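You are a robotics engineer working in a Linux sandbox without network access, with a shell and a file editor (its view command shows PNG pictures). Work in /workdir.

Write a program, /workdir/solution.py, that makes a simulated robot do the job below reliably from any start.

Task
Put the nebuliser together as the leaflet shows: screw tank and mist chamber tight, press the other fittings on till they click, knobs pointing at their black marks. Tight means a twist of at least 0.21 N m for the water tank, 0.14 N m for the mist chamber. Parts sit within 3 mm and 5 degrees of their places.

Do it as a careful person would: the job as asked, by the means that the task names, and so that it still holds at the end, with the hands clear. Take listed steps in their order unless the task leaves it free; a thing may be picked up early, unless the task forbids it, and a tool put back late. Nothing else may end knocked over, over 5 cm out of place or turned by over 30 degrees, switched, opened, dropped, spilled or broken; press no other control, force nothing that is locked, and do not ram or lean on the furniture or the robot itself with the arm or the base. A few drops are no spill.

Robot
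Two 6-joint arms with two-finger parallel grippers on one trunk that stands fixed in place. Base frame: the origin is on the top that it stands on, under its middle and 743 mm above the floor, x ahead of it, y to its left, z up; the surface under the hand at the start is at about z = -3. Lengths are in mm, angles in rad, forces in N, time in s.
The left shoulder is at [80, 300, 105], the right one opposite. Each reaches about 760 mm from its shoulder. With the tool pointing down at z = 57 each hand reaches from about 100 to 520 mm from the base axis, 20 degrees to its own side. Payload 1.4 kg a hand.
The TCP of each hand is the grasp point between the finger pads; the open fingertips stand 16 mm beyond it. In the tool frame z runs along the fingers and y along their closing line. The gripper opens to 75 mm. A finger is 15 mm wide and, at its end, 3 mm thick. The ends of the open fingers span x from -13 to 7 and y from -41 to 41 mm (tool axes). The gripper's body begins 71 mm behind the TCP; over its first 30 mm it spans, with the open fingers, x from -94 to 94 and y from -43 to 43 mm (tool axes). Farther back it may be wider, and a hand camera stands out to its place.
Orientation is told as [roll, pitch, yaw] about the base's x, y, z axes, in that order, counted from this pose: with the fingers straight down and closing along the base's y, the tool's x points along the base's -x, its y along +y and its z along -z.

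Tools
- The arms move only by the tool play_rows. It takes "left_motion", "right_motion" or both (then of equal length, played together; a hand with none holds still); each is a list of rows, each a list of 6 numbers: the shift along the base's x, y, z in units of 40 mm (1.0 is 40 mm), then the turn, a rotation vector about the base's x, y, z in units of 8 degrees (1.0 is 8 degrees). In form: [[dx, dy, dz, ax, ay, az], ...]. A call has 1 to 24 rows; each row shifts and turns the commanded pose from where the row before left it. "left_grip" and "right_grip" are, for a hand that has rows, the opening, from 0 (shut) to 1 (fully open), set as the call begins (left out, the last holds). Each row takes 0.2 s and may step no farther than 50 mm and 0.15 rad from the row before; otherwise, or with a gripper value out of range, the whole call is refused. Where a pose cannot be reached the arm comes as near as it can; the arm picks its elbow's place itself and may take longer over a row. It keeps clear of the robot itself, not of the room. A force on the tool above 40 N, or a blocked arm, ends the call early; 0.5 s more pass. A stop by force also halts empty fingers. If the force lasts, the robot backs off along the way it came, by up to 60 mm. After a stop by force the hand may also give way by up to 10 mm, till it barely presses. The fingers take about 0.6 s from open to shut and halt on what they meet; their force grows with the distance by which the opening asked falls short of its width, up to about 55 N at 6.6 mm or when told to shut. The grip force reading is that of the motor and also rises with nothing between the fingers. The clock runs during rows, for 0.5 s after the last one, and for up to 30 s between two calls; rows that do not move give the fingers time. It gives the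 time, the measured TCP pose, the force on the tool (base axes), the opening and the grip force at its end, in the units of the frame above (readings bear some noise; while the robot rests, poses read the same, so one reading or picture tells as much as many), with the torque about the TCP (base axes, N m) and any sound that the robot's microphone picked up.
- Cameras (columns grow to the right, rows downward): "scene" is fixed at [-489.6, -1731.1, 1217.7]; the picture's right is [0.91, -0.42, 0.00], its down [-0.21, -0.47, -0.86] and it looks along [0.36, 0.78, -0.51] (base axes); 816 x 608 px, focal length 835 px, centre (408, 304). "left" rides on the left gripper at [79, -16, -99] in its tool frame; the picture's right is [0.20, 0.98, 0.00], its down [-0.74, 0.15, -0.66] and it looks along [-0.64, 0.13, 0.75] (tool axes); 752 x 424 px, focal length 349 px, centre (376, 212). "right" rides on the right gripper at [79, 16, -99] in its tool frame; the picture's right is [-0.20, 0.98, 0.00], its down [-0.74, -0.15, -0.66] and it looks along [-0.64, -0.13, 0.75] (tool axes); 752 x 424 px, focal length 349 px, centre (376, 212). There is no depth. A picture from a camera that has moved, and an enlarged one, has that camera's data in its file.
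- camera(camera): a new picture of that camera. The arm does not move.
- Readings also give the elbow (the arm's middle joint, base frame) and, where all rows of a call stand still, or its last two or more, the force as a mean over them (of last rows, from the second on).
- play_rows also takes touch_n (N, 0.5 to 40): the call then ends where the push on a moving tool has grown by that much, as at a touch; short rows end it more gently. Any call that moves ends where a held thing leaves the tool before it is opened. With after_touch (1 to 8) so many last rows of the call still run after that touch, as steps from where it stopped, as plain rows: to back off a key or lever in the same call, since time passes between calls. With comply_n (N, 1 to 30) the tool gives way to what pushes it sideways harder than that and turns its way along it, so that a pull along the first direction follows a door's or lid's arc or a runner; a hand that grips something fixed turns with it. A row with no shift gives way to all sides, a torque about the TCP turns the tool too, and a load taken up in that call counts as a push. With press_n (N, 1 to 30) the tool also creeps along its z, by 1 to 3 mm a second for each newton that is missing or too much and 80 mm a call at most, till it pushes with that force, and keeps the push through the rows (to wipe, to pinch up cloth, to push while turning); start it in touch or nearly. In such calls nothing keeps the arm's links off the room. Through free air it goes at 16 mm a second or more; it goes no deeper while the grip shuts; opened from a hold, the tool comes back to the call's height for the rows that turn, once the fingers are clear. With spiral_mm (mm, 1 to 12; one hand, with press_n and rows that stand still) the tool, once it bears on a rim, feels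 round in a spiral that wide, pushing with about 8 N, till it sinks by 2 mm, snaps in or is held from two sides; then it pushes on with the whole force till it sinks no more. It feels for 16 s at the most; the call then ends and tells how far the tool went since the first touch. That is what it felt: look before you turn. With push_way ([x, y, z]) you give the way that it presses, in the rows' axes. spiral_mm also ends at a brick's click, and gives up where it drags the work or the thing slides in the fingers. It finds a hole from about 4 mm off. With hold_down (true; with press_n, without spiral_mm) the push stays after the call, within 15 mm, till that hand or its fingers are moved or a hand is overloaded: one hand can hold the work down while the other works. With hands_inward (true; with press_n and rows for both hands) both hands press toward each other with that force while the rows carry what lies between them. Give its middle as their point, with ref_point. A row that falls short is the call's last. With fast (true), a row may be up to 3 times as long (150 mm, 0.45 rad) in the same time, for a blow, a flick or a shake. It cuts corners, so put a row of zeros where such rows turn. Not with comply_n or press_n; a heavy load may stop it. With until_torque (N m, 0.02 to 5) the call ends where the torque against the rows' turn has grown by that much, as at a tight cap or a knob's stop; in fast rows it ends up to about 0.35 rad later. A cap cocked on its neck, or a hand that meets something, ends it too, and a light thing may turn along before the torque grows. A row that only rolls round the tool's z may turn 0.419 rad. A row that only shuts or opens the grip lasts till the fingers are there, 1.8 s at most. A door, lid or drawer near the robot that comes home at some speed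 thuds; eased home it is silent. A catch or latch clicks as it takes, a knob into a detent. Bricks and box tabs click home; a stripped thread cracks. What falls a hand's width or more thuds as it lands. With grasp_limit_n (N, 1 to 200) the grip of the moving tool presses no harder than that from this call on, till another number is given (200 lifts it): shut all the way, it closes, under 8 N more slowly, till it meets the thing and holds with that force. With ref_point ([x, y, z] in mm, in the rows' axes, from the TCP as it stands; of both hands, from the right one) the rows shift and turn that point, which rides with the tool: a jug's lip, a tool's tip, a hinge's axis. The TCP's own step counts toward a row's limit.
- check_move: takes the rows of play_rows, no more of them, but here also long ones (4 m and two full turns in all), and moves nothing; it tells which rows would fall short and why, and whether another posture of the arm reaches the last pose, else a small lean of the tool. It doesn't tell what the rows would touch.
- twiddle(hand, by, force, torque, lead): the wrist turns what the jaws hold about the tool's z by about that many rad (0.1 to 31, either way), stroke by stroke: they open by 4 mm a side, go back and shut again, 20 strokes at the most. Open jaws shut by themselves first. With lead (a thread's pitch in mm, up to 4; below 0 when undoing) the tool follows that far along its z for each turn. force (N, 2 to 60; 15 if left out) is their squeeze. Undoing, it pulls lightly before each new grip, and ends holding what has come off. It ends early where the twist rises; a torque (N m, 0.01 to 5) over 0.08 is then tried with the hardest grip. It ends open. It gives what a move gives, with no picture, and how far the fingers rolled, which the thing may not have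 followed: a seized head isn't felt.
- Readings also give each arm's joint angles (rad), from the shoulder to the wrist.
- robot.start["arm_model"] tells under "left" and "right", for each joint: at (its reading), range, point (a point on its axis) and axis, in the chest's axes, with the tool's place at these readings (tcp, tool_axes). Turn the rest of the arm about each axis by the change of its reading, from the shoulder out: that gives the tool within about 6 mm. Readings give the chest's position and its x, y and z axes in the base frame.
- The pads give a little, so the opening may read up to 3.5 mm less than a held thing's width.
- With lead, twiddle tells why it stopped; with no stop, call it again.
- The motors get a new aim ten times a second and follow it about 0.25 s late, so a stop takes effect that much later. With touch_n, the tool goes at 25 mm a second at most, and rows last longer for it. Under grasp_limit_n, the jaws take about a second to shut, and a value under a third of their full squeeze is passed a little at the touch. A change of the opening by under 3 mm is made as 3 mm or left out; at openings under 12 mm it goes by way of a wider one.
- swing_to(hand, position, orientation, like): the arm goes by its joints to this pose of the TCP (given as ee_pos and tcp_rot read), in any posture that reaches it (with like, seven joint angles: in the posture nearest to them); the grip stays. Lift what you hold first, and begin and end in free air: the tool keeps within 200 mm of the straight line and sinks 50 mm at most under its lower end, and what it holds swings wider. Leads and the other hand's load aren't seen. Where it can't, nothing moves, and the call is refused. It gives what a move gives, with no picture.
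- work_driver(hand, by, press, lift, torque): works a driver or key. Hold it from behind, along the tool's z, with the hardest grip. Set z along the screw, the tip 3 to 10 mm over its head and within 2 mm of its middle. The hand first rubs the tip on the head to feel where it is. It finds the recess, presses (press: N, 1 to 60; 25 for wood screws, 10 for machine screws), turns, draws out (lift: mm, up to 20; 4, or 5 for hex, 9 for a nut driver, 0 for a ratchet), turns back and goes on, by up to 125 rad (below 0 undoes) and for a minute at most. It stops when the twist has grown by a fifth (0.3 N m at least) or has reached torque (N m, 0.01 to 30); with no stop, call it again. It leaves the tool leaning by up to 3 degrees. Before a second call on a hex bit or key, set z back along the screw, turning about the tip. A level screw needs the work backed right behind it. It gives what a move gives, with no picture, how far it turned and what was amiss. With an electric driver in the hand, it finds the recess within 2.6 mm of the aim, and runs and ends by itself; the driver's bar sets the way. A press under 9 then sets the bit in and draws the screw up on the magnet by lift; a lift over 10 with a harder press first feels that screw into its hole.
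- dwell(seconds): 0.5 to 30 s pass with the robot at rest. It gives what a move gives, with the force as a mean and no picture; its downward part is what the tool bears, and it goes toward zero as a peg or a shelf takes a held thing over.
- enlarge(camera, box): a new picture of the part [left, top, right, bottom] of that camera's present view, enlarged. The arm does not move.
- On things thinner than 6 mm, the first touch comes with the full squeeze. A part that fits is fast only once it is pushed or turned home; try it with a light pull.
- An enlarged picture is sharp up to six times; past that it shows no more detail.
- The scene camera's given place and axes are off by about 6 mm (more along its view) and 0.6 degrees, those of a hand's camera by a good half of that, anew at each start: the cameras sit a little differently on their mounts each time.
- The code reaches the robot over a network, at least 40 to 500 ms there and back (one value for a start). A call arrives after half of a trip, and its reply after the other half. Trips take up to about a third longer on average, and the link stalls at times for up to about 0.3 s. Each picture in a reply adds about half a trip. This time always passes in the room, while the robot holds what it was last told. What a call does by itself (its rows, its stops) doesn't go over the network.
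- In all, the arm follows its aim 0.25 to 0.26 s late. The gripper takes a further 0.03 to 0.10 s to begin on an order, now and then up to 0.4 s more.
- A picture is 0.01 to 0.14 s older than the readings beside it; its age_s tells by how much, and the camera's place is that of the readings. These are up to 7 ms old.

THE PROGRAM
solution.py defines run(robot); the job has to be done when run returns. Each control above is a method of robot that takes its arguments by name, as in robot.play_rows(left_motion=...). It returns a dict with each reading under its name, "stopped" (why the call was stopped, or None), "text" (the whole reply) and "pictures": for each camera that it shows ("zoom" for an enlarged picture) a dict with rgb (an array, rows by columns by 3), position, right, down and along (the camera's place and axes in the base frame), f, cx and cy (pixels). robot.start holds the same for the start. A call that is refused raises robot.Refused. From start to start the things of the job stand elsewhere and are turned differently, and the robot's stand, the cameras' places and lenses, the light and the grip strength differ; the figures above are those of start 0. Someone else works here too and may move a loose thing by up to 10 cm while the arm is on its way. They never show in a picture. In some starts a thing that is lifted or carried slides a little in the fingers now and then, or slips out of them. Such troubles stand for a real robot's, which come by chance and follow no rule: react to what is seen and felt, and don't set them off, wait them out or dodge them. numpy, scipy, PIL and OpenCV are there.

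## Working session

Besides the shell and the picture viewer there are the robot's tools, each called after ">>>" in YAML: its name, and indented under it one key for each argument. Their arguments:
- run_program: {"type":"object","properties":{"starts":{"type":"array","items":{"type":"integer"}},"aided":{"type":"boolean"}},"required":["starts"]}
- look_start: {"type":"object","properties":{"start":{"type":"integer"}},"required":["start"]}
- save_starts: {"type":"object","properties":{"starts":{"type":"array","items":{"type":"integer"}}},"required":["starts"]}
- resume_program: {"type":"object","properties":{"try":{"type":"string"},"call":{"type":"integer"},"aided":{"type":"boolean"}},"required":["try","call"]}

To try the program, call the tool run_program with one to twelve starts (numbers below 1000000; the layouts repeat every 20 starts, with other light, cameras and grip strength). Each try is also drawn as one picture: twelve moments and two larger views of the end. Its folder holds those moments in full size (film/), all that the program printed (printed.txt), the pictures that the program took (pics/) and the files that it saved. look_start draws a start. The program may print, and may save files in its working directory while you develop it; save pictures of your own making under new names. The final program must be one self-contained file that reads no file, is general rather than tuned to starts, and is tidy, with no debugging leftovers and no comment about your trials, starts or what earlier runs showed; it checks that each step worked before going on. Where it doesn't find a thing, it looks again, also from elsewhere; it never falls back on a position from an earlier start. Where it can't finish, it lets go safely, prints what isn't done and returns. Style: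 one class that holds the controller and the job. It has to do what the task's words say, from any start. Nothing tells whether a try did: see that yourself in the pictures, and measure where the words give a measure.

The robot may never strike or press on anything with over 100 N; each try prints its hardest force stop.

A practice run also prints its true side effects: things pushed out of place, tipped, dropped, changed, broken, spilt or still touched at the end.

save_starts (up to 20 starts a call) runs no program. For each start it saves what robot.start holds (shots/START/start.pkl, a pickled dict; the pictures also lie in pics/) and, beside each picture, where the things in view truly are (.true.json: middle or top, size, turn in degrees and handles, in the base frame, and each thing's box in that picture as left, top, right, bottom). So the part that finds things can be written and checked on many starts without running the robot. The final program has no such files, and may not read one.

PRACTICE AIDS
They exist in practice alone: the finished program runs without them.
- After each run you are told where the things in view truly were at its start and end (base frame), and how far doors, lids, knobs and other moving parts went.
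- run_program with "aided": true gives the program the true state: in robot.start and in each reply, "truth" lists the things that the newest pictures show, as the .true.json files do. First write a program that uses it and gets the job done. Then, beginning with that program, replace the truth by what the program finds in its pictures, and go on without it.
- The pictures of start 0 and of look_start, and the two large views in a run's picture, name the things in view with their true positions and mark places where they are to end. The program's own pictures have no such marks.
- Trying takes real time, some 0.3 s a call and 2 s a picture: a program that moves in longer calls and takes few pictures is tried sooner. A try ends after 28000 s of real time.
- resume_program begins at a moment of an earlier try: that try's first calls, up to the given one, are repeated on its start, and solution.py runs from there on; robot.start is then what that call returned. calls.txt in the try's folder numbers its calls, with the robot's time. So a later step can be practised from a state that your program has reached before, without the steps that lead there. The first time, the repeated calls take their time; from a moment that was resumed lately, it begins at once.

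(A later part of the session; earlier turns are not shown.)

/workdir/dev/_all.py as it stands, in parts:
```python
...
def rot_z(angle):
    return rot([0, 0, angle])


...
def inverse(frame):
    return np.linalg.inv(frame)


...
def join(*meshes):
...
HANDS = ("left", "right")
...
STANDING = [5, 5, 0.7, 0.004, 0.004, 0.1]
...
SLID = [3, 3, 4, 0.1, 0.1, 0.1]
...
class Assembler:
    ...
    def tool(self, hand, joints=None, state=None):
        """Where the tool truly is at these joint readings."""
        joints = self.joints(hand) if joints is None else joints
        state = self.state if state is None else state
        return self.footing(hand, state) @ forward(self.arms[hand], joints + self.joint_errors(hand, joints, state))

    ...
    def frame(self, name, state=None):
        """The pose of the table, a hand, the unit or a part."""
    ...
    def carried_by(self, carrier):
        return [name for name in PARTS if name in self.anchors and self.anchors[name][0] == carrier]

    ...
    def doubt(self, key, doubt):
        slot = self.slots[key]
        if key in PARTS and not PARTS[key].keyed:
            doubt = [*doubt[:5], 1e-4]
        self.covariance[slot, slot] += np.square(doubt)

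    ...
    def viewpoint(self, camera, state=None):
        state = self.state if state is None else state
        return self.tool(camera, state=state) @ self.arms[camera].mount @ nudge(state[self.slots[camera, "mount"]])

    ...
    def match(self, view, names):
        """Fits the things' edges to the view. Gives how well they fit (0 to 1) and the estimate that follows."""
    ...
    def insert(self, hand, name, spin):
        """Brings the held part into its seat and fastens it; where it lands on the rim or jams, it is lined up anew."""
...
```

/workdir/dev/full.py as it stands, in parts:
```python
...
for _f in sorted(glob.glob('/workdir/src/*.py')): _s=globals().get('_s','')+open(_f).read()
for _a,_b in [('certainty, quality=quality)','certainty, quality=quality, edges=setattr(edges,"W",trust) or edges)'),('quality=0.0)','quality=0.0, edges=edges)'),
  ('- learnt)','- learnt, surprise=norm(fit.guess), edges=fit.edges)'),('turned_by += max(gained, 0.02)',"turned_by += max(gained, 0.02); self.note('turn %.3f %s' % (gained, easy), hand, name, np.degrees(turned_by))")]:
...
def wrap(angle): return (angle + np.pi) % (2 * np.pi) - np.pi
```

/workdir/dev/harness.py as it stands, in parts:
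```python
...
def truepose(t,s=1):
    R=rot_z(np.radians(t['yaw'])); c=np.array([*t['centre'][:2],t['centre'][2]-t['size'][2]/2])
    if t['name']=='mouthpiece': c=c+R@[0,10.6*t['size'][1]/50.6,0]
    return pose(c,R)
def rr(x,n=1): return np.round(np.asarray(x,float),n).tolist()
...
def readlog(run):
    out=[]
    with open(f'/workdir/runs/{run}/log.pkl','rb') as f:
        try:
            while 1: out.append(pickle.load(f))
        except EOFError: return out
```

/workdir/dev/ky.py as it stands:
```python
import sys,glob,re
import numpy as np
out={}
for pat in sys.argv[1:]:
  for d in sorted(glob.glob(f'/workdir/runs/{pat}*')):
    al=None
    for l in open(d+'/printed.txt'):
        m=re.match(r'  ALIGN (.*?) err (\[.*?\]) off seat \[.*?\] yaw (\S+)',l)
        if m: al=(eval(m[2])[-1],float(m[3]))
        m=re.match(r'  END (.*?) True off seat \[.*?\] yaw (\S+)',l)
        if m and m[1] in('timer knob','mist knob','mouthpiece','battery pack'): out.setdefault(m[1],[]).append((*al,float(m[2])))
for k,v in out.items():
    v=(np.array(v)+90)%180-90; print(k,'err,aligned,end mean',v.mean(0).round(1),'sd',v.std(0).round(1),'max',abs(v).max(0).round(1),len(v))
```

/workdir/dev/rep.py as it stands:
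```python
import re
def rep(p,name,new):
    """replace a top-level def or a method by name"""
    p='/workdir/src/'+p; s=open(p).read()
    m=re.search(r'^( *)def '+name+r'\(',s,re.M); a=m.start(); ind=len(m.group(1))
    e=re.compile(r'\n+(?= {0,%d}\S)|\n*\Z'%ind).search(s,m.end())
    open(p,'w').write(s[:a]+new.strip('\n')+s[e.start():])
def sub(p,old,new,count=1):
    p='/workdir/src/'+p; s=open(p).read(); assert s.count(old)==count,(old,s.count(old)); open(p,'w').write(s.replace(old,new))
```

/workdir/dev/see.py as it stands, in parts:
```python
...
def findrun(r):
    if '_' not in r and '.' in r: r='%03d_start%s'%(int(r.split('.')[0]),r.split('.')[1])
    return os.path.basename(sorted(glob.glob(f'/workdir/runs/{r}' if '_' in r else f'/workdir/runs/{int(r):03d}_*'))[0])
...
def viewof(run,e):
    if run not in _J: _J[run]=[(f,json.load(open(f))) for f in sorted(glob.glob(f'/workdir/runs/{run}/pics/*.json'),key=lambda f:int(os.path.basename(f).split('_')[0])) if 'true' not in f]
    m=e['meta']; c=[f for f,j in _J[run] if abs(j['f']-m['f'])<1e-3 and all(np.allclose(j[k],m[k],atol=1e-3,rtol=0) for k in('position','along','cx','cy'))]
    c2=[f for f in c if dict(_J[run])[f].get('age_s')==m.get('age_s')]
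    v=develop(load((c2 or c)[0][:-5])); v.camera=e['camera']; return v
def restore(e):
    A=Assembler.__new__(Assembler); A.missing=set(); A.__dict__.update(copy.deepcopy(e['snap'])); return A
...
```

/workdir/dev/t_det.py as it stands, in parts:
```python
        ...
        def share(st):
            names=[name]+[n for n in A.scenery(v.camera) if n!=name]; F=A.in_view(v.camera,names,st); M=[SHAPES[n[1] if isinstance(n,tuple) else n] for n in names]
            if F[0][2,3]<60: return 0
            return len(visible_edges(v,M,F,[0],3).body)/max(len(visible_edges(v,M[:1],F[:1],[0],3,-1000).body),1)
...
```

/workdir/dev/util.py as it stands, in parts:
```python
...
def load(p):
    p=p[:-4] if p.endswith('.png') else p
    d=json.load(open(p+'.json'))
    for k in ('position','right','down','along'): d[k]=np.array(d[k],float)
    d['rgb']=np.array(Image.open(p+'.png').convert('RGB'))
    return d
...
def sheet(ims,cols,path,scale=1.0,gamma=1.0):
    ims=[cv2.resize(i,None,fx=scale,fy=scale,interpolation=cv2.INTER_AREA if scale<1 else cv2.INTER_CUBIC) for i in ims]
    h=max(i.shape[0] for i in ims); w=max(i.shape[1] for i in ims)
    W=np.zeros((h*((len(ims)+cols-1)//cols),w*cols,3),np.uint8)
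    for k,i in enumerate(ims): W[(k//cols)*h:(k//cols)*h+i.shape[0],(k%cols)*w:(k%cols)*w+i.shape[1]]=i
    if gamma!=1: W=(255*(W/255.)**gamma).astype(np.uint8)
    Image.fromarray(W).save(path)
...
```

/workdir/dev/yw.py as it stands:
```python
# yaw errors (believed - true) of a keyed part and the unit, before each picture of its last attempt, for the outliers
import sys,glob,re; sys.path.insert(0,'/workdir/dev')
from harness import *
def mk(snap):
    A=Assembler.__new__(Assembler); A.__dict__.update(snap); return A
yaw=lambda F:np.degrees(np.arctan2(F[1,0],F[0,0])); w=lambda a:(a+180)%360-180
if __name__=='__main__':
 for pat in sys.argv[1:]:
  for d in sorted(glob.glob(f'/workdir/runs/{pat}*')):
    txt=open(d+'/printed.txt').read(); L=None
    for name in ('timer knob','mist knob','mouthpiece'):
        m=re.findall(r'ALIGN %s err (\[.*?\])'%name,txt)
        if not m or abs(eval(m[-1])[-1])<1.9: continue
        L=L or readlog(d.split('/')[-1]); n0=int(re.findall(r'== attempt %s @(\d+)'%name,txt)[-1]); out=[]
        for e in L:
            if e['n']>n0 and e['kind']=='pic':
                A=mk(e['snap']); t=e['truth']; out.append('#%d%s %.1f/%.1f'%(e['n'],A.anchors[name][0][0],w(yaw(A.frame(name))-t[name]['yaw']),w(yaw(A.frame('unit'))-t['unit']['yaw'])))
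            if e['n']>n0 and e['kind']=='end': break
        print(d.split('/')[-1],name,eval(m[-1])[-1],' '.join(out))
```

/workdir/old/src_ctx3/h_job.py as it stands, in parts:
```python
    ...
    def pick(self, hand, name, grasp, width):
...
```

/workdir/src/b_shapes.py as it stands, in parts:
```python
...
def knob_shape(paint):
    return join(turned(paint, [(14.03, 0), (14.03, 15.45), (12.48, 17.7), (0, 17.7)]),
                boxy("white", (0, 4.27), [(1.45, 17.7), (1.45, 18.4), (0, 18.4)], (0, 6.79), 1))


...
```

```bash
cd /workdir && export OMP_NUM_THREADS=1 OPENBLAS_NUM_THREADS=1 && cat > dev/yw2.py <<'E'
import sys; sys.path.insert(0,'/workdir/dev')
from yw import *
from see import findrun
for a in sys.argv[1:]:
    r,name,lo,hi=a.split(','); name=[n for n in PARTS if name in n][0]; print(a)
    for e in readlog(findrun(r)):
        if int(lo)<=e['n']<=int(hi):
            if e['kind']=='pic':
                A=mk(e['snap']); t=e['truth']; h=e['camera']; T=A.tool(h); ty=np.degrees(np.arctan2(T[1,1],T[0,1])); F=A.frame(name)
                print('\n #%d f%.0f true-tool %.1f bel-tool %.1f tilt %s/%.1f dz %.1f'%(e['n'],e['meta']['f'],w(t[name]['yaw']-ty),w(yaw(F)-ty),t[name].get('tilt'),np.degrees(np.arccos(F[2,2])),T[2,3]-truepose(t[name])[2,3]),end='')
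            if e['kind']=='match' and e['names'][0]==name: print(' q%.2f/%.1f'%(e['q'],e['sur']),end='')
    print()
E
python dev/yw2.py 34.57,timer,510,527 34.59,timer,626,649 "34.59,mist k,674,686" 36.78,timer,424,447 36.78,mouth,552,572 | grep .
```

```text
34.57,timer,510,527
 #510 f871 true-tool 135.3 bel-tool 135.2 tilt 0/0.3 dz 19.9 q0.59/1.0 q0.57/0.9
 #513 f349 true-tool 135.7 bel-tool 135.1 tilt 2/1.9 dz 19.4 q0.61/0.2 q0.60/0.7
 #522 f556 true-tool 136.0 bel-tool 135.1 tilt 1/0.4 dz 17.8 q0.56/0.5 q0.60/0.7
 #527 f558 true-tool 135.9 bel-tool 138.8 tilt 0/0.1 dz 19.2 q0.61/0.2 q0.61/0.1
34.59,timer,626,649
 #626 f850 true-tool -104.8 bel-tool -105.0 tilt 0/0.5 dz 18.4 q0.66/0.8 q0.67/0.3
 #628 f349 true-tool -104.7 bel-tool -105.0 tilt 0/0.5 dz 18.1 q0.57/0.2 q0.62/0.6
 #637 f560 true-tool -104.4 bel-tool -108.1 tilt 1/0.1 dz 18.7 q0.63/0.5 q0.64/0.1
 #646 f557 true-tool -104.4 bel-tool -108.0 tilt 1/0.3 dz 17.9 q0.66/0.3 q0.66/0.0
 #649 f557 true-tool -104.5 bel-tool -108.0 tilt 0/0.1 dz 18.4 q0.66/0.3 q0.67/0.1
34.59,mist k,674,686
 #674 f881 true-tool -127.5 bel-tool -127.5 tilt 0/0.1 dz 17.8 q0.64/1.7 q0.64/0.7
 #677 f349 true-tool -128.3 bel-tool -127.8 tilt 0/0.3 dz 17.5 q0.54/0.2 q0.58/0.5
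 #686 f572 true-tool -128.1 bel-tool -130.5 tilt 0/0.5 dz 17.9 q0.56/0.9 q0.56/0.3
36.78,timer,424,447
 #424 f846 true-tool -104.9 bel-tool -105.0 tilt 0/0.3 dz 23.2 q0.67/0.5 q0.67/0.2
 #426 f349 true-tool -104.5 bel-tool -105.2 tilt 0/0.4 dz 21.6 q0.59/0.2 q0.65/0.6
 #435 f552 true-tool -104.4 bel-tool -108.2 tilt 1/0.5 dz 22.5 q0.69/1.6 q0.70/0.6
 #438 f548 true-tool -104.4 bel-tool -105.3 tilt 0/0.1 dz 22.0 q0.62/0.6 q0.65/0.5
 #447 f552 true-tool -104.1 bel-tool -107.9 tilt 0/0.1 dz 22.5 q0.66/0.2 q0.66/0.1
36.78,mouth,552,572
 #552 f544 true-tool -4.9 bel-tool -7.3 tilt 0/0.6 dz 24.3 q0.49/3.0 q0.51/1.2
 #554 f349 true-tool -5.2 bel-tool -6.0 tilt 4/0.7 dz 24.0 q0.37/0.5 q0.59/1.1
 #563 f508 true-tool -5.7 bel-tool -9.5 tilt 1/0.3 dz 24.6 q0.64/1.1 q0.64/0.5
 #572 f507 true-tool -4.8 bel-tool -9.5 tilt 0/0.2 dz 25.1 q0.63/0.4 q0.64/0.1
```

```bash
cd /workdir && export OMP_NUM_THREADS=1 OPENBLAS_NUM_THREADS=1 && cat dev/t_slip.py; cd dev; python t_slip.py 34 | cut -c1-200 | head -30;  python t_slip.py 36 | cut -c1-200 | head -30
```

```text
from see import *
for d in sorted(sum((glob.glob(f'/workdir/runs/{int(r):03d}_*') for r in sys.argv[1:]),[])):
    out=[]; M={}
    for e in readlog(os.path.basename(d)):
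        if e['kind']=='match' and e['names'][0] in PARTS and e['snap']['anchors'][e['names'][0]][0] in HANDS: M.setdefault(e['pic'],[]).append(e)
    prev=None
    for p,es in M.items():
        n=es[0]['names'][0]; key=(n,es[0]['snap']['anchors'][n][1].sum()); first=key!=prev; prev=key
        if len(es)>1 and (es[1]['q']>es[0]['q']+0.08 or es[0]['sur']>3.6 or max(e['q'] for e in es)<0.47): out.append(f"{n[-6:]}#{p}{'*'*first} "+'/'.join('%.2f,%.1f'%(e['q'],e['sur']) for e in es))
    print(d[-11:],'; '.join(out))
034_start10 hpiece#627 0.26,0.4/0.66,0.9
034_start11 
034_start12 
034_start13 r tank#70 0.15,0.4/0.65,1.1; filter#316 0.34,0.3/0.68,0.3; y pack#375 0.16,0.6/0.55,1.3;  cover#410 0.14,0.8/0.76,0.6
034_start15 hpiece#726 0.60,0.4/0.71,1.0
034_start18 
034_start54 
034_start56 t knob#520 0.57,0.6/0.69,0.5
034_start57 filter#331 0.27,0.3/0.62,0.8
034_start59 y pack#516 0.51,0.5/0.61,0.2; hpiece#862* 0.28,4.4/0.74,6.6
036_start60 
036_start70 
036_start71 filter#356 0.45,0.4/0.65,2.3; y pack#404 0.51,1.2/0.65,0.8
036_start72 y pack#357 0.69,3.7/0.72,0.5
036_start73 d tube#480 0.53,0.7/0.63,0.6; hpiece#506 0.18,0.3/0.71,0.6
036_start74 hpiece#627 0.51,1.1/0.73,0.4
036_start75 hamber#197 0.61,0.4/0.76,0.4; filter#289 0.26,0.2/0.78,0.5; y pack#323 0.53,0.9/0.64,0.4
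036_start76 se cup#134 0.57,1.1/0.66,0.2
036_start77 
036_start78 hpiece#554 0.37,0.5/0.59,1.1
036_start79 
036_start82 se cup#143 0.18,0.2/0.60,0.6; filter#329 0.42,0.6/0.66,0.2; y pack#362 0.38,0.7/0.63,1.2
```

```bash
cd /workdir && export OMP_NUM_THREADS=1 OPENBLAS_NUM_THREADS=1 && cat > dev/t_slip2.py <<'E'
# true motion of the load in the tool's frame between the look after lifting and the next picture
import sys; sys.path.insert(0,'/workdir/dev')
from yw import *
for pat in sys.argv[1:]:
  for d in sorted(glob.glob(f'/workdir/runs/{pat}*')):
    prev=None; out=[]; cnt=0
    for e in readlog(d.split('/')[-1]):
        if e['kind']!='pic': continue
        A=mk(e['snap']); h=e['camera']; c=A.carried_by(h)
        if not c: prev=None; cnt=0; continue
        n=c[0]; t=e['truth'][n]; T=A.tool(h); ty=np.arctan2(-T[0,1],T[1,1])
        now=np.r_[rot_z(-ty)@(np.array(t['centre'])-T[:3,3]),w(t['yaw']-np.degrees(ty)),t.get('tilt',0)-np.degrees(np.arccos(A.frame(n)[2,2]))]; cnt+=1
        if cnt==2:
            dd=now-prev; dd[3]=w(dd[3])
            if norm(dd[:3])>2.8 or abs(dd[3])>1.8 or abs(dd[4])>2: out.append(f"{n[-6:]}#{e['n']} "+' '.join('%.0f'%x for x in dd))
        prev=now
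    if out: print(d[-11:],'; '.join(out))
E
python dev/t_slip2.py 034 036
```

```text
034_start10 r tank#67 -2 10 -0 -1 1; se cup#145 -2 11 1 -0 -0; baffle#187 -2 11 0 -0 -0; hamber#220 3 14 -1 -0 -0; filter#341 -3 -7 0 -2 1; y pack#373 1 -14 0 0 -0;  cover#452 -2 -3 1 0 -0; r knob#486 -2 -14 2 -1 -0; t knob#528 -5 -17 1 -1 -0; d tube#566 -3 7 -1 0 0; hpiece#606 -8 -11 0 -0 -0; hpiece#627 5 -1 1 2 4
034_start11 r tank#69 -0 17 1 -0 1; se cup#151 -2 15 -0 1 -0; baffle#180 -0 17 -0 -0 -0; hamber#206 2 21 -0 -0 -0; filter#312 7 -10 1 0 1; y pack#335 -14 -10 0 -1 0; y pack#360 13 -11 1 0 1;  cover#407 -3 3 1 -0 -0; r knob#450 -5 -26 -1 0 1; t knob#489 -12 -19 0 -0 0; t knob#513 8 -21 1 -0 1; d tube#549 -3 14 0 -0 1; hpiece#596 -15 -14 0 1 -0; hpiece#613 9 -13 1 -1 0
034_start12 r tank#72 0 3 0 0 1; baffle#170 1 2 -1 -0 -0; hamber#205 2 4 0 0 -0; filter#341 3 2 1 0 0; y pack#389 3 5 1 0 0; r knob#488 0 4 1 0 0; t knob#541 0 11 1 -0 1; hpiece#622 3 7 0 -1 -0
034_start13 r tank#70 -1 -6 -3 4 0; baffle#174 1 -4 -1 0 0; hamber#196 1 -5 1 0 0; filter#316 -2 0 1 -3 1; y pack#341 -1 -8 1 -1 0; y pack#358 -4 -1 1 -0 0;  cover#401 3 4 1 -1 -0; r knob#438 3 -4 1 -0 1; t knob#483 2 -6 2 -1 -0; t knob#498 0 4 2 0 1; d tube#531 1 -4 -0 0 -0; hpiece#565 4 -7 0 1 -0
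034_start15 hamber#246 -0 3 1 -1 -1; filter#348 -2 -7 0 0 0; y pack#416 -5 2 0 0 -0; y pack#454 1 -9 1 0 1;  cover#522 3 -2 -1 -0 -0; r knob#562 -3 -9 1 -0 0; r knob#580 4 -4 0 0 1; t knob#626 -0 4 0 0 1; hpiece#726 -5 0 -1 0 3
034_start18 se cup#192 -3 3 0 -0 -0; baffle#212 -4 2 1 -0 -0; hamber#233 -4 3 0 -0 -0; filter#401 -2 -4 0 0 1; y pack#430 7 -6 1 0 1;  cover#576 -2 -3 1 1 -0; r knob#612 5 -10 2 -1 -0; t knob#650 9 -12 1 0 -0; d tube#693 -3 2 0 -0 -1; hpiece#724 -1 -11 1 -0 0; hpiece#748 4 -2 -1 -0 0
034_start54 y pack#414 -0 5 0 -0 1; y pack#438 -1 -1 3 -0 -2; r knob#512 2 5 0 -1 1; r knob#532 3 1 -1 -0 1; hpiece#672 2 -3 1 0 -1; hpiece#696 -1 -3 1 -0 0
034_start56 r tank#75 -5 2 1 -0 1; se cup#156 -3 3 1 0 1; baffle#175 -3 3 1 -1 -0; hamber#210 -5 5 0 1 0; filter#301 4 -6 1 0 0; y pack#369 2 7 1 1 -1;  cover#424 2 -2 1 -0 0; r knob#472 -0 6 0 0 1; t knob#520 2 1 -0 -4 -2; d tube#567 -4 2 -1 1 -0; hpiece#607 -3 1 0 0 -0; hpiece#633 1 -3 -0 -1 -0
034_start57 r tank#72 -8 1 1 -0 1; se cup#153 -6 1 1 3 -0; baffle#186 -8 1 -0 -1 -0; hamber#216 -10 6 0 -0 0; filter#331 2 -4 -3 1 0; y pack#374 -14 2 -0 1 1; y pack#392 -4 1 1 -0 0;  cover#435 2 -3 0 -0 0; r knob#513 -12 12 0 0 0; t knob#561 -7 5 1 -0 0; d tube#603 -3 0 -0 -0 0; hpiece#648 -15 -2 0 0 -0; hpiece#670 -2 -2 1 -1 -1
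034_start59 r tank#81 3 -11 -1 -1 1; se cup#248 5 -5 1 1 0; baffle#283 6 -9 1 -0 0; hamber#328 -8 -7 -1 -0 -1; filter#482 4 12 0 -1 -0; y pack#516 1 17 1 -0 0;  cover#566 4 10 0 -1 -1; r knob#628 5 15 0 0 0; t knob#677 3 21 0 -1 -0; d tube#762 -3 1 0 -0 -0; hpiece#833 10 8 -0 1 -0; hpiece#865 -5 2 -0 -1 1
036_start60 r tank#72 7 -2 -0 -1 1; se cup#173 7 -1 1 0 -1; baffle#206 8 -1 1 -0 0; hamber#242 8 -4 1 0 1; filter#372 -5 5 -1 -0 -0; y pack#402 -5 7 -1 0 1;  cover#442 -3 6 -1 1 1; r knob#496 -5 7 -0 -0 1; t knob#528 -6 4 0 -0 1; d tube#560 6 1 1 0 -0; hpiece#605 -1 4 1 0 -0; hpiece#622 -6 -1 -0 -0 0
036_start70 r tank#54 -5 6 0 0 -0; se cup#160 -5 8 -0 -0 0; baffle#199 -5 9 -0 -0 1; hamber#230 -3 12 -0 4 -0; filter#377 -5 -9 -0 0 -0; y pack#413 2 -8 0 -0 1; r knob#524 0 -11 2 -0 -0; t knob#555 -1 -12 0 0 1; d tube#610 -6 5 -0 -0 0; hpiece#643 -5 -8 -1 0 -1; hpiece#665 3 -1 0 0 -0
036_start71 r tank#69 -7 18 1 -0 1; se cup#168 -6 18 -0 1 -0; baffle#212 -7 18 -0 1 1; hamber#241 -5 20 -0 0 -1; filter#356 -8 -15 3 5 9; y pack#404 3 -30 2 0 3;  cover#445 -3 3 -0 0 0; r knob#488 4 -27 -1 -0 1; t knob#522 -8 -22 1 1 1; t knob#545 14 -19 0 1 -0; d tube#582 -7 14 -0 0 0; hpiece#625 -12 -17 1 -0 0; hpiece#641 14 -11 0 -0 1
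036_start72 r tank#68 -1 5 -0 0 1; se cup#153 1 3 -0 1 0; baffle#177 -1 5 0 0 -0; hamber#200 1 4 0 0 -0; r knob#436 0 2 2 -0 -0; t knob#476 -4 8 0 -0 1; d tube#513 -2 3 0 0 -0; hpiece#554 2 6 -0 -1 -0
036_start73 r tank#67 0 -4 -1 -0 -1; se cup#127 2 -3 0 1 -0; baffle#149 1 -3 -1 -0 -0; hamber#179 1 -4 1 0 0; filter#278 -3 -0 0 0 1; y pack#304 -0 -7 1 -0 -1; y pack#326 -3 -1 0 -0 0;  cover#354 3 5 1 -0 0; r knob#396 4 -1 -0 -1 0; t knob#428 2 -5 2 0 -0; t knob#452 0 5 -0 1 -0; d tube#480 0 -5 -0 3 1; hpiece#506 4 -6 0 3 2
036_start74 hamber#222 3 -0 -0 -1 1; y pack#387 -3 4 0 -0 1; y pack#406 0 4 0 -1 1; r knob#493 -2 4 -0 -1 0; r knob#509 -0 3 0 0 1; t knob#554 1 -4 -0 -1 -0; hpiece#627 5 -2 -0 -1 -0; hpiece#641 1 -3 -0 0 0
036_start75 r tank#69 -3 1 0 -0 1; se cup#137 -1 3 0 0 -0; filter#280 -1 -5 0 0 0; y pack#316 -1 11 -0 -0 -1;  cover#349 3 -1 -0 1 -0; r knob#377 -2 -9 1 -0 -0; r knob#398 8 -3 -0 0 0; t knob#424 1 7 -1 -0 0; hpiece#491 -8 -3 1 2 1
036_start76 r tank#68 -5 4 1 -0 0; se cup#134 -6 3 1 -4 1; baffle#167 -5 3 1 0 0; hamber#204 -5 6 -0 -0 1; filter#294 3 -7 -1 1 -0; y pack#322 3 5 1 -0 -0;  cover#363 4 -2 -0 0 -0; r knob#405 -0 7 -1 0 -1; d tube#461 -3 2 -1 0 0; hpiece#498 -4 1 -0 -0 -0
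036_start77 r tank#68 6 18 1 0 -0; se cup#166 3 14 -1 -0 1; baffle#199 6 18 1 0 -1; hamber#224 14 22 -0 -1 0; filter#349 -8 -5 1 -1 0; y pack#373 17 18 2 -0 0; y pack#391 9 2 -0 -0 2;  cover#422 -3 -3 1 1 0; r knob#466 30 7 -0 0 -0; t knob#487 21 7 -0 0 -0; d tube#531 -1 12 0 1 -0; hpiece#560 10 25 0 0 -0
036_start78 r tank#69 -4 4 1 0 1; se cup#165 -4 4 1 1 -0; baffle#199 -6 4 0 -0 -0; hamber#236 -6 5 -0 -1 -0; filter#340 -1 -8 0 -0 -0; y pack#368 7 -9 -0 -0 2;  cover#394 -2 -5 1 0 1; r knob#426 3 -13 2 0 -0; t knob#471 8 -15 1 -0 0; d tube#504 -3 3 0 0 0; hpiece#530 -3 -12 0 0 -0; hpiece#554 5 -2 0 -0 4
036_start79 r tank#81 6 -11 -2 -1 1; se cup#186 -6 -6 1 -0 1; baffle#218 4 -11 1 -0 -0; hamber#255 -8 -4 -0 -1 1; filter#363 3 13 -0 0 -0; y pack#392 -1 17 1 0 3;  cover#437 3 10 -0 -0 0; r knob#483 4 14 1 -0 0; t knob#529 1 20 1 -1 0; d tube#580 -2 -3 0 -0 -1; hpiece#622 9 9 -1 -0 -0; hpiece#643 -8 3 2 -0 -0
036_start82 r tank#64 7 -4 -1 0 0; se cup#143 7 -3 -3 4 3; baffle#172 7 -3 -1 0 -0; hamber#205 9 -5 0 1 0; filter#329 -1 6 -2 -4 0; y pack#362 -7 7 -5 1 2;  cover#402 -1 3 0 0 0; r knob#439 -3 11 2 0 -0; t knob#471 -7 9 1 1 -0; d tube#507 6 -3 -1 -1 -0; hpiece#538 0 10 1 0 0; hpiece#562 -5 -2 1 0 -0
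```

```bash
cd /workdir/dev && export OMP_NUM_THREADS=1 OPENBLAS_NUM_THREADS=1 && cat > kz.py <<'E'
from see import *
ims=[]
for a in sys.argv[1:]:
    r,name,n=a.split(','); name=[x for x in PARTS if name in x][0]; run=findrun(r); L=readlog(run); n=int(n)
    e=[e for e in L if e['kind']=='pic' and e['n']==n][0]; v=viewof(run,e); A=restore(e); A.doubt(name,SLID); m=A.match(v,[name])
    lo,hi=m.edges.pixel.min(0),m.edges.pixel.max(0); c=(lo+hi)/2; h=(hi-lo).max()*0.56; k=320/(2*h)
    M=np.array([[k,0,160-k*c[0]],[0,k,160-k*c[1]]]); im=cv2.warpAffine((255*np.clip(v.rgb/200,0,1)**.7).astype(np.uint8),M,(320,320),flags=cv2.INTER_CUBIC); im2=im.copy()
    for p,w in zip(m.edges.pixel,m.edges.W): cv2.circle(im2,tuple(np.round(M@[*p,1]).astype(int)),1,(0,255,0) if w>.4 else (255,0,255),-1)
    ims.append(np.vstack([im,im2]))
sheet(ims,len(ims),'../pics/a.png')
E
python kz.py 34.57,timer,522 34.59,timer,637 "34.59,mist k,686" 36.78,timer,447 36.78,mouth,563
```

```text
(no output)
```

View /workdir/pics/a.png

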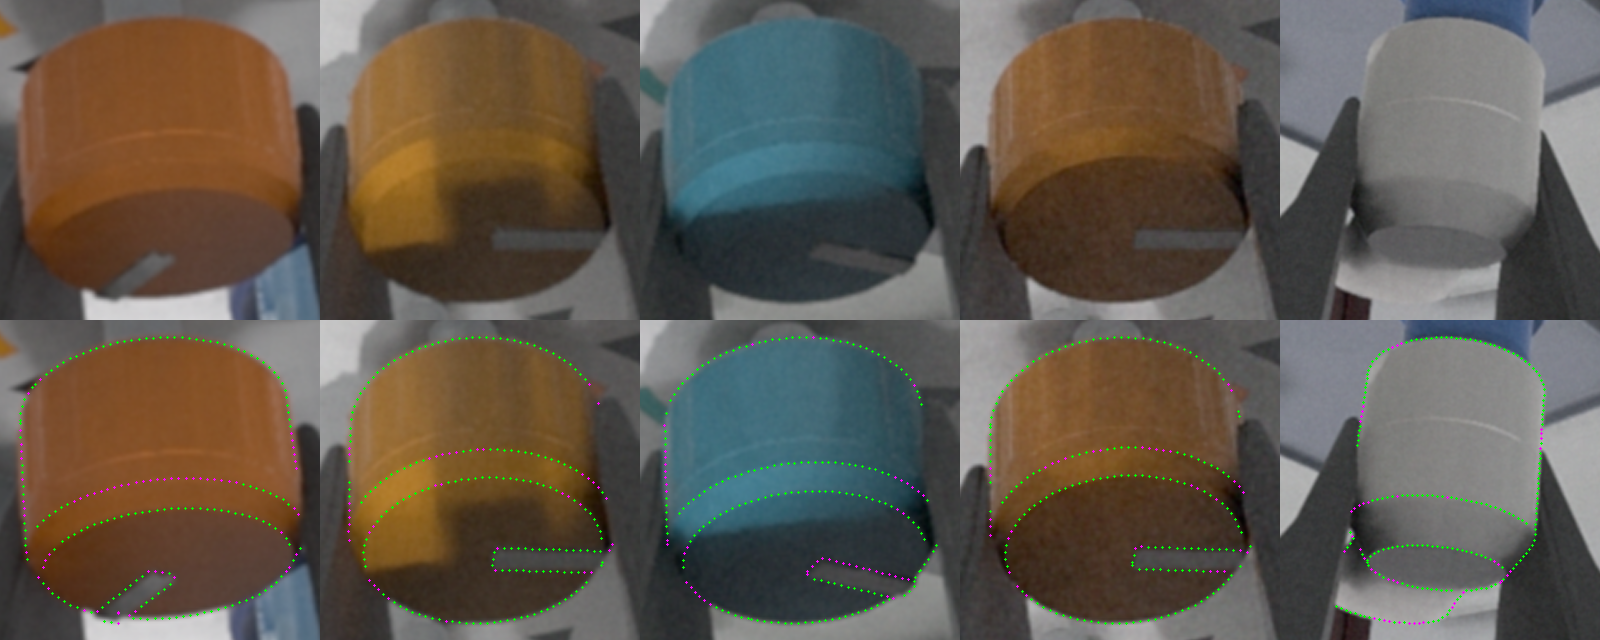

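```bash
cd /workdir/dev && cat calib.py; grep -n "share\|ends" ../old/src_ctx6/c_vision.py | cut -c1-170
```

```text
# calib.py part RUNS.. [save]: refines the float literals of a shape function against logged views
from see import *
import re,full
FN={'unit':'unit_shape()','water tank':'tank_shape()','dose cup':'cup_shape()','mist baffle':'baffle_shape()','mist chamber':'chamber_shape()','air filter':'filter_shape()','battery pack':'battery_shape()','filter cover':'cover_shape()','mist knob':'knob_shape("teal")','timer knob':'knob_shape("orange")','pleated tube':'tube_shape()','mouthpiece':'mouthpiece_shape()'}
class Par:
    def __init__(s,name):
        s.all=open('/workdir/src/b_shapes.py').read(); f=FN[name].split('(')[0]
        s.a=s.all.index('def '+f); s.b=s.all.index('\n\n\n',s.a); s.src=s.all[s.a:s.b]
        s.keys=list(dict.fromkeys(re.findall(r'\d+\.\d+',s.src))); s.p0=np.array([float(k) for k in s.keys])
    def text(s,p,fmt=repr): return re.sub(r'\d+\.\d+',lambda m:fmt(float(p[s.keys.index(m.group())])),s.src)
    def mesh(s,p,name):
        g=dict(vars(full)); exec(s.text(p),g); return eval(FN[name],g)
    def save(s,p):
        a=open('/workdir/src/b_shapes.py').read(); open('/workdir/src/b_shapes.py','w').write(a.replace(s.src,s.text(p,lambda v:repr(round(v,2)))))
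yawof=lambda T:np.arctan2(T[1,0],T[0,0])
def gather(names,runs,most=60):
    views=[]
    for run in runs:
        L=readlog(run); M=[e for e in L if e['kind']=='match']
        dy=np.median([wrap(yawof(restore(e).frame('unit'))-np.radians(e['truth']['unit']['yaw'])) for e in M[12::15] if 'unit' in e['snap']['anchors']])
        es={}
        for e in M:
            if e['names'][0] in names and e['q']>0.45: es.setdefault(e['pic'],e)
        views+=[(run,e,dy) for e in es.values()]
    if len(views)>most: views=[views[i] for i in np.linspace(0,len(views)-1,most).astype(int)]
    out=[]
    for run,e,dy in views:
        A=restore(e); n=e['names'][0]; t=e['truth']; c=A.anchors[n][0]; ns=[n]
        A.forget('size',[0.002]); A.state[0]=t['unit']['size'][0]/230-1
        if n=='unit': A.doubt(n,[2,2,.02]); ns=e['names']
        else:
            if t[n]['tilt']>3: continue
            if c=='unit':
                if norm(Dev.where(SimpleNamespace(robot=SimpleNamespace(truth=t)),n)[1])>2.5: continue
                y=np.radians(t[n]['yaw']-t['unit']['yaw']); k=0.05 if PARTS[n].fit!='rest' else 1
                A.believe(n,'unit',A.seat(n)@pose(axes=rot_z(y)),[k,k,.1,.002,.002,.007]); ns=[n]+[o for o in A.group("unit") if o!=n]; A.doubt('unit',[1,1,.01])
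            else:
                T=A.frame(n); T=T@pose(axes=rot_z(wrap(np.radians(t[n]['yaw'])+dy-yawof(T)))) if PARTS[n].keyed else T
                A.believe(n,c,T,[2,2,1.5,.015,.015,.008] if c in HANDS else [3,3,1.5,.004,.004,.008])
        v=viewof(run,e); v.rgb=v.rgb.astype(np.float16); out.append(SimpleNamespace(A=A,v=v,names=ns,tag=(run[4:],e['pic'],c)))
    return out
def one(V,dV):
    A=V.A; v=copy.copy(V.v); v.rgb=v.rgb.astype(np.float32); got={}; real=full.fit_edges
    def spy(view,edges_at,slopes): r=real(view,edges_at,slopes); got.update(at=edges_at,slopes=slopes,guess=r.guess); return r
    full.fit_edges=spy; m=A.match(v,V.names); full.fit_edges=real
    if m.quality<0.35: return None
    E=got['at'](got['guess'],v,3); places,weights=find_edges(v,E,5); near=weights*np.exp(-.5*(places/one.blur)**2); tot=near.sum(1)
    res=(near*places).sum(1)/(tot+1e-9); W=tot/(tot+.12); J=edge_slopes(v,E,got['slopes'],E.normal)
    x,y,z=E.point.T; n=E.normal; pull=np.c_[n,-(n[:,0]*x+n[:,1]*y)/z]*(v.f/z)[:,None]; d=dV[V.names[0]]; o=E.body==0
    Jp=np.zeros((len(z),len(d))); D=E.share[o]*d[:,E.ends[o,0]]+(1-E.share[o])*d[:,E.ends[o,1]]
    Jp[o]=np.einsum('pnk,nk->np',D,pull[o]@A.in_view(v.camera,V.names[:1],m.state)[0][:3,:3])
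    w=W/4; C=np.linalg.inv(np.eye(J.shape[1])+J.T@(J*w[:,None])); B=Jp.T@(J*w[:,None]); gx=J.T@(w*res)-got['guess']
    return Jp.T@(Jp*w[:,None])-B@C@B.T,Jp.T@(w*res)-B@C@gx,(W[o].mean(),np.sqrt((W*res**2)[o].sum()/(1e-9+W[o].sum())),m.surprise)
if __name__=='__main__':
    names=[n for n in FN if sys.argv[1] in n]; runs=[os.path.basename(d) for r in sys.argv[2:] if r!='save' for d in glob.glob(f'/workdir/runs/{int(r):03d}_*')]
    views=gather(names,runs,int(os.environ.get('N',60))); P=Par(names[0]); p=P.p0.copy(); pin=np.diag(1/np.where(P.p0<0.4,0.1,1.0)**2); its=int(os.environ.get('IT',7))
    for it in range(its):
        one.blur=max(2.5-it*.5,1); dV={}
        for n in names: SHAPES[n]=P.mesh(p,n); dV[n]=np.array([(P.mesh(p+1e-3*e,n).points-SHAPES[n].points)/1e-3 for e in np.eye(len(p))])
        R=[r for r in(one(V,dV) for V in views) if r]
        p=p+1.3*np.linalg.solve(pin+sum(r[0] for r in R),pin@(P.p0-p)+sum(r[1] for r in R))
        if it in(3,its-1): print(it,len(R),len(views),np.mean([r[2] for r in R],0).round(3))
    print(P.text(p,lambda v:'%.2f'%v))
    if 'save' in sys.argv: P.save(p)
103:        ends = np.cumsum(length)
105:        edge = np.searchsorted(ends, marks)
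106:        share = ((ends[edge] - marks) / length[edge])[:, None]
107:        local = share * mesh.points[edges[edge, 0]] + (1 - share) * mesh.points[edges[edge, 1]]
110:                      (edges[edge, 2] == edges[edge, 3]) | (mesh.paint[edges[edge, 2]] != mesh.paint[edges[edge, 3]]), edges[edge, :2], share))
111:    body, local, point, normal, outline, painted, ends, share = (np.concatenate(column) for column in zip(*found))
124:                           ends=ends[keep], share=share[keep])
```

```bash
cd /workdir/dev && export OMP_NUM_THREADS=1 OPENBLAS_NUM_THREADS=1 && python - <<'E'
s=open('full.py').read()
s=s.replace("for _a,_b in [","for _a,_b in [('[1, -1]), border))','[1, -1]), border, edges[edge, :2], share))'),('normal, border = (','normal, border, ends, share = ('),('normal=normal[keep], paint=paint)','normal=normal[keep], paint=paint, ends=ends[keep], share=share[keep])'),\n  ")
open('full.py','w').write(s)
E
cat > t_hy.py <<'E'
# t_hy.py knob|mouth RUNS: yaw errors of single views with the yaw left free
from see import *
yawof=lambda T:np.arctan2(T[1,0],T[0,0])
def cases(key,runs):
    f=f'/tmp/hy_{key}_{"_".join(runs)}.pkl'
    if os.path.exists(f): return pickle.load(open(f,'rb'))
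    out=[]
    for run in [os.path.basename(d) for r in runs for d in sorted(glob.glob(f'/workdir/runs/{int(r):03d}_*'))]:
        M=[e for e in readlog(run) if e['kind']=='match']; es={}
        dy=np.median([wrap(yawof(restore(e).frame('unit'))-np.radians(e['truth']['unit']['yaw'])) for e in M[12::7] if 'unit' in e['snap']['anchors']])
        for e in M:
            if key in e['names'][0] and e['meta']['f']>400 and e['snap']['spots']: es.setdefault(e['pic'],e)
        for e in es.values():
            v=viewof(run,e); v.rgb=v.rgb.astype(np.float16); out.append((run,e,dy,v))
    pickle.dump(out,open(f,'wb')); return out
def one(c):
    run,e,dy,v=c; v=copy.copy(v); v.rgb=v.rgb.astype(np.float32); A=restore(e); n=e['names'][0]; held=A.anchors[n][0] in HANDS
    A.doubt(n,SLID if held else STANDING); m=A.match(v,[n]); F=A.frame(n,m.state); k=A.slots[n][5]
    eye=inverse(F)@A.viewpoint(v.camera,m.state)
    return held,np.degrees(wrap(yawof(F)-dy-np.radians(e['truth'][n]['yaw']))),np.degrees(np.arctan2(eye[0,3],eye[1,3])),v.f,m.quality,np.degrees(m.covariance[k,k]**.5)
if __name__=='__main__':
    from multiprocessing import Pool
    C=cases(sys.argv[1],sys.argv[2:])
    def f(i): return one(C[i])
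    with Pool(2) as p: R=np.array(p.map(f,range(len(C))))
    for held in (0,1):
        r=R[(R[:,0]==held)&(R[:,4]>.4)]; print('held' if held else 'tray',len(r),'rms %.2f q %.3f claimed %.2f'%(np.sqrt((r[:,1]**2).mean()),r[:,4].mean(),r[:,5].mean()),'worst',rr(r[np.argsort(-abs(r[:,1]))[:6],1]))
        print('   ',' '.join('%d:%.1f±%.1f'%(a,x.mean(),x.std()) for a in range(-180,180,45) for x in [r[abs((r[:,2]-a+180)%360-180)<22.5,1]] if len(x)))
    print([(C[i][0][1:3]+'.'+C[i][0][9:],C[i][1]['pic'],int(R[i,3]),rr(R[i,1])) for i in np.argsort(-abs(R[:,1])*(R[:,4]>.4))[:5]])
E
time python t_hy.py knob 34 36; python t_hy.py mouth 34 36
```

```text
tray 104 rms 0.65 q 0.711 claimed 0.75 worst [1.8, 1.7, 1.6, -1.3, 1.3, 1.2]
    -180:0.1±0.5 -135:-0.1±0.5 -90:-0.0±0.7 -45:0.4±0.4 0:0.5±0.2 45:0.1±0.5 90:-0.1±0.4 135:0.5±0.7
held 152 rms 1.36 q 0.651 claimed 1.26 worst [-4.7, 4.6, 4.3, -4.1, -3.9, -3.5]
    -180:0.4±0.5 -135:-0.3±1.1 -90:-0.5±1.8 -45:-0.0±0.9 0:-0.2±0.0 45:0.5±0.6 90:-0.3±0.4 135:1.3±1.7
[('34.59', 686, 572, -4.7), ('34.57', 510, 871, 4.6), ('36.77', 463, 887, 4.3), ('34.59', 637, 560, -4.1), ('34.59', 646, 556, -3.9)]
tray 80 rms 0.49 q 0.730 claimed 0.36 worst [1.2, 1.1, 1.1, 1.1, 1.1, 1.0]
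    -180:0.0±0.4 -135:-0.2±0.2 -90:-0.1±0.4 -45:-0.4±0.0 0:0.0±0.5 90:0.6±0.4 135:0.5±0.4
held 112 rms 2.04 q 0.683 claimed 0.44 worst [15.1, -5.1, 5.0, -4.9, -4.4, -4.2]
    -180:0.1±0.3 0:0.3±2.7
[('34.18', 757, 489, 15.1), ('36.82', 560, 522, -5.1), ('36.79', 650, 525, 5.0), ('36.79', 638, 560, -4.9), ('36.78', 572, 507, -4.4)]
real	0m40.367s
user	0m59.256s
sys	0m8.933s
```

```bash
cd /workdir/dev && export OMP_NUM_THREADS=1 OPENBLAS_NUM_THREADS=1 && python kz.py 34.18,mouth,757 36.82,mouth,560 36.79,mouth,650 36.79,mouth,638 36.78,mouth,572
```

```text
(no output)
```

View /workdir/pics/a.png

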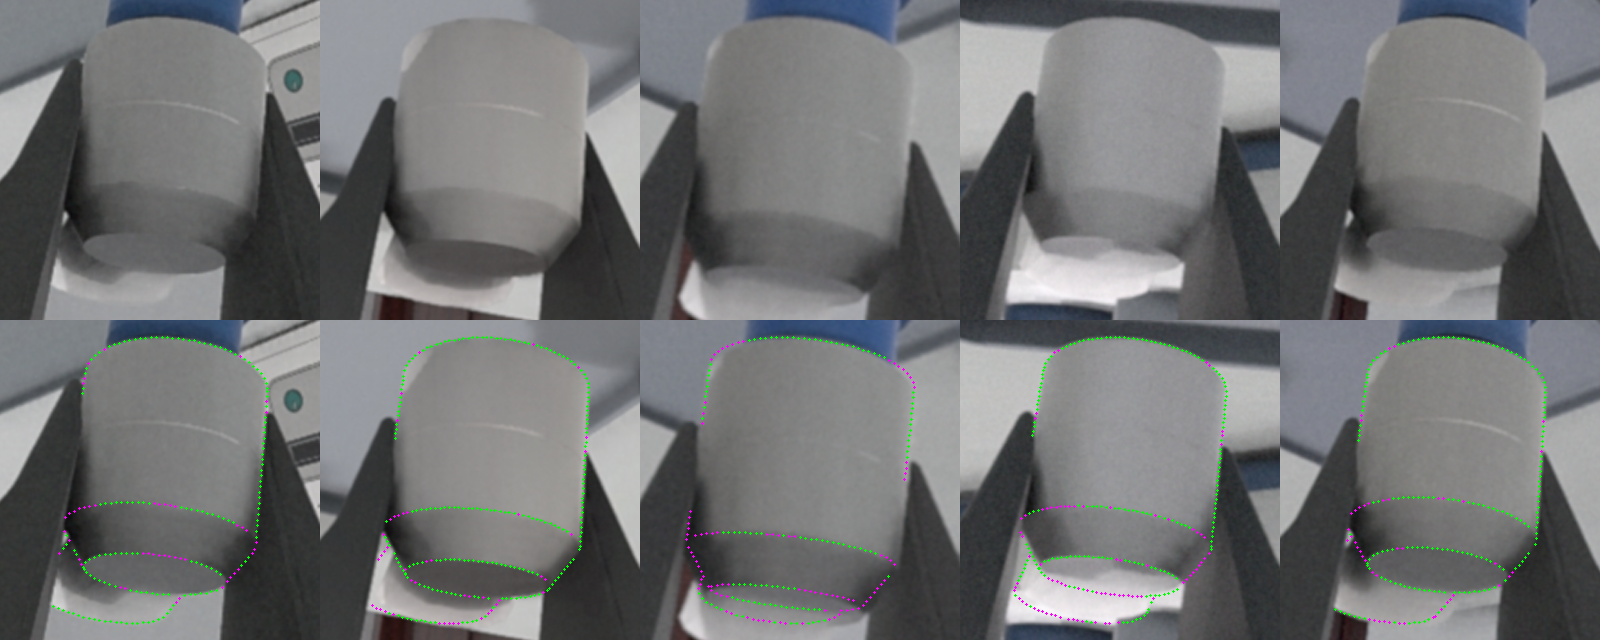

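```bash
cd /workdir/dev && export OMP_NUM_THREADS=1 OPENBLAS_NUM_THREADS=1 && python - <<'E'
from rep import sub
sub('b_shapes.py','[(1.45, 17.7), (1.45, 18.4), (0, 18.4)]','[(1.45, 17.95), (1.45, 18.3), (0, 18.3)]')
E
(N=130 python calib.py knob 34 36 > /tmp/k.txt &  sleep 5; N=110 python calib.py mouthp 34 36 > /tmp/m.txt; wait); cat /tmp/k.txt /tmp/m.txt
```

```text
3 130 130 [0.696 0.408 0.628]
6 130 130 [0.697 0.407 0.626]
def knob_shape(paint):
    return join(turned(paint, [(14.16, 0), (14.16, 15.41), (12.60, 17.69), (0, 17.69)]),
                boxy("white", (0, 4.28), [(1.53, 18.04), (1.53, 18.27), (0, 18.27)], (0, 6.84), 1))
3 109 110 [0.721 0.473 0.878]
6 109 110 [0.721 0.466 0.865]
def mouthpiece_shape():
    angle = np.arange(24) * np.pi / 12
    spout = pose([0, 0, 24.78], rot([-0.08, 0, 0]))
    ovals = [apply(spout, np.c_[a * np.cos(angle), np.full(24, -y), b * np.sin(angle)])
             for a, b, y in ((10.94, 1.73, 8), (13.05, 4.26, 36.46), (10.83, 2.73, 36.46), (0, 0, 36.46))]
    return join(turned("white", [(14.76, 0), (14.76, 25.82), (10.71, 31.80), (0, 31.80)]),
                skin(ovals, ["white", "white", "black"]))
```

```bash
cd /workdir/dev && export OMP_NUM_THREADS=1 OPENBLAS_NUM_THREADS=1 && python - <<'E' > /tmp/args
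from t_hy import *
C=cases('mouth',['34','36']); R=[]
for run,e,dy,v in C:
    A=restore(e); eye=(inverse(A.frame('mouthpiece'))@A.viewpoint(v.camera))[:3,3]
    R.append((np.degrees(np.arctan2(eye[0],eye[1])),np.degrees(np.arctan2(np.hypot(*eye[:2]),eye[2])),v.f,A.anchors['mouthpiece'][0] in HANDS))
R=np.array(R); pick=[]
for az,held in ((-90,0),(90,0),(135,0),(0,0),(180,1)):
    i=np.argmax(-abs((R[:,0]-az+180)%360-180)*0.5+R[:,1]+R[:,2]/100-1000*(R[:,3]!=held)); pick.append('%s.%s,mouth,%d'%(C[i][0][1:3],C[i][0][9:],C[i][1]['pic']))
print(*pick)
E
python kz.py $(cat /tmp/args)
```

```text
(no output)
```

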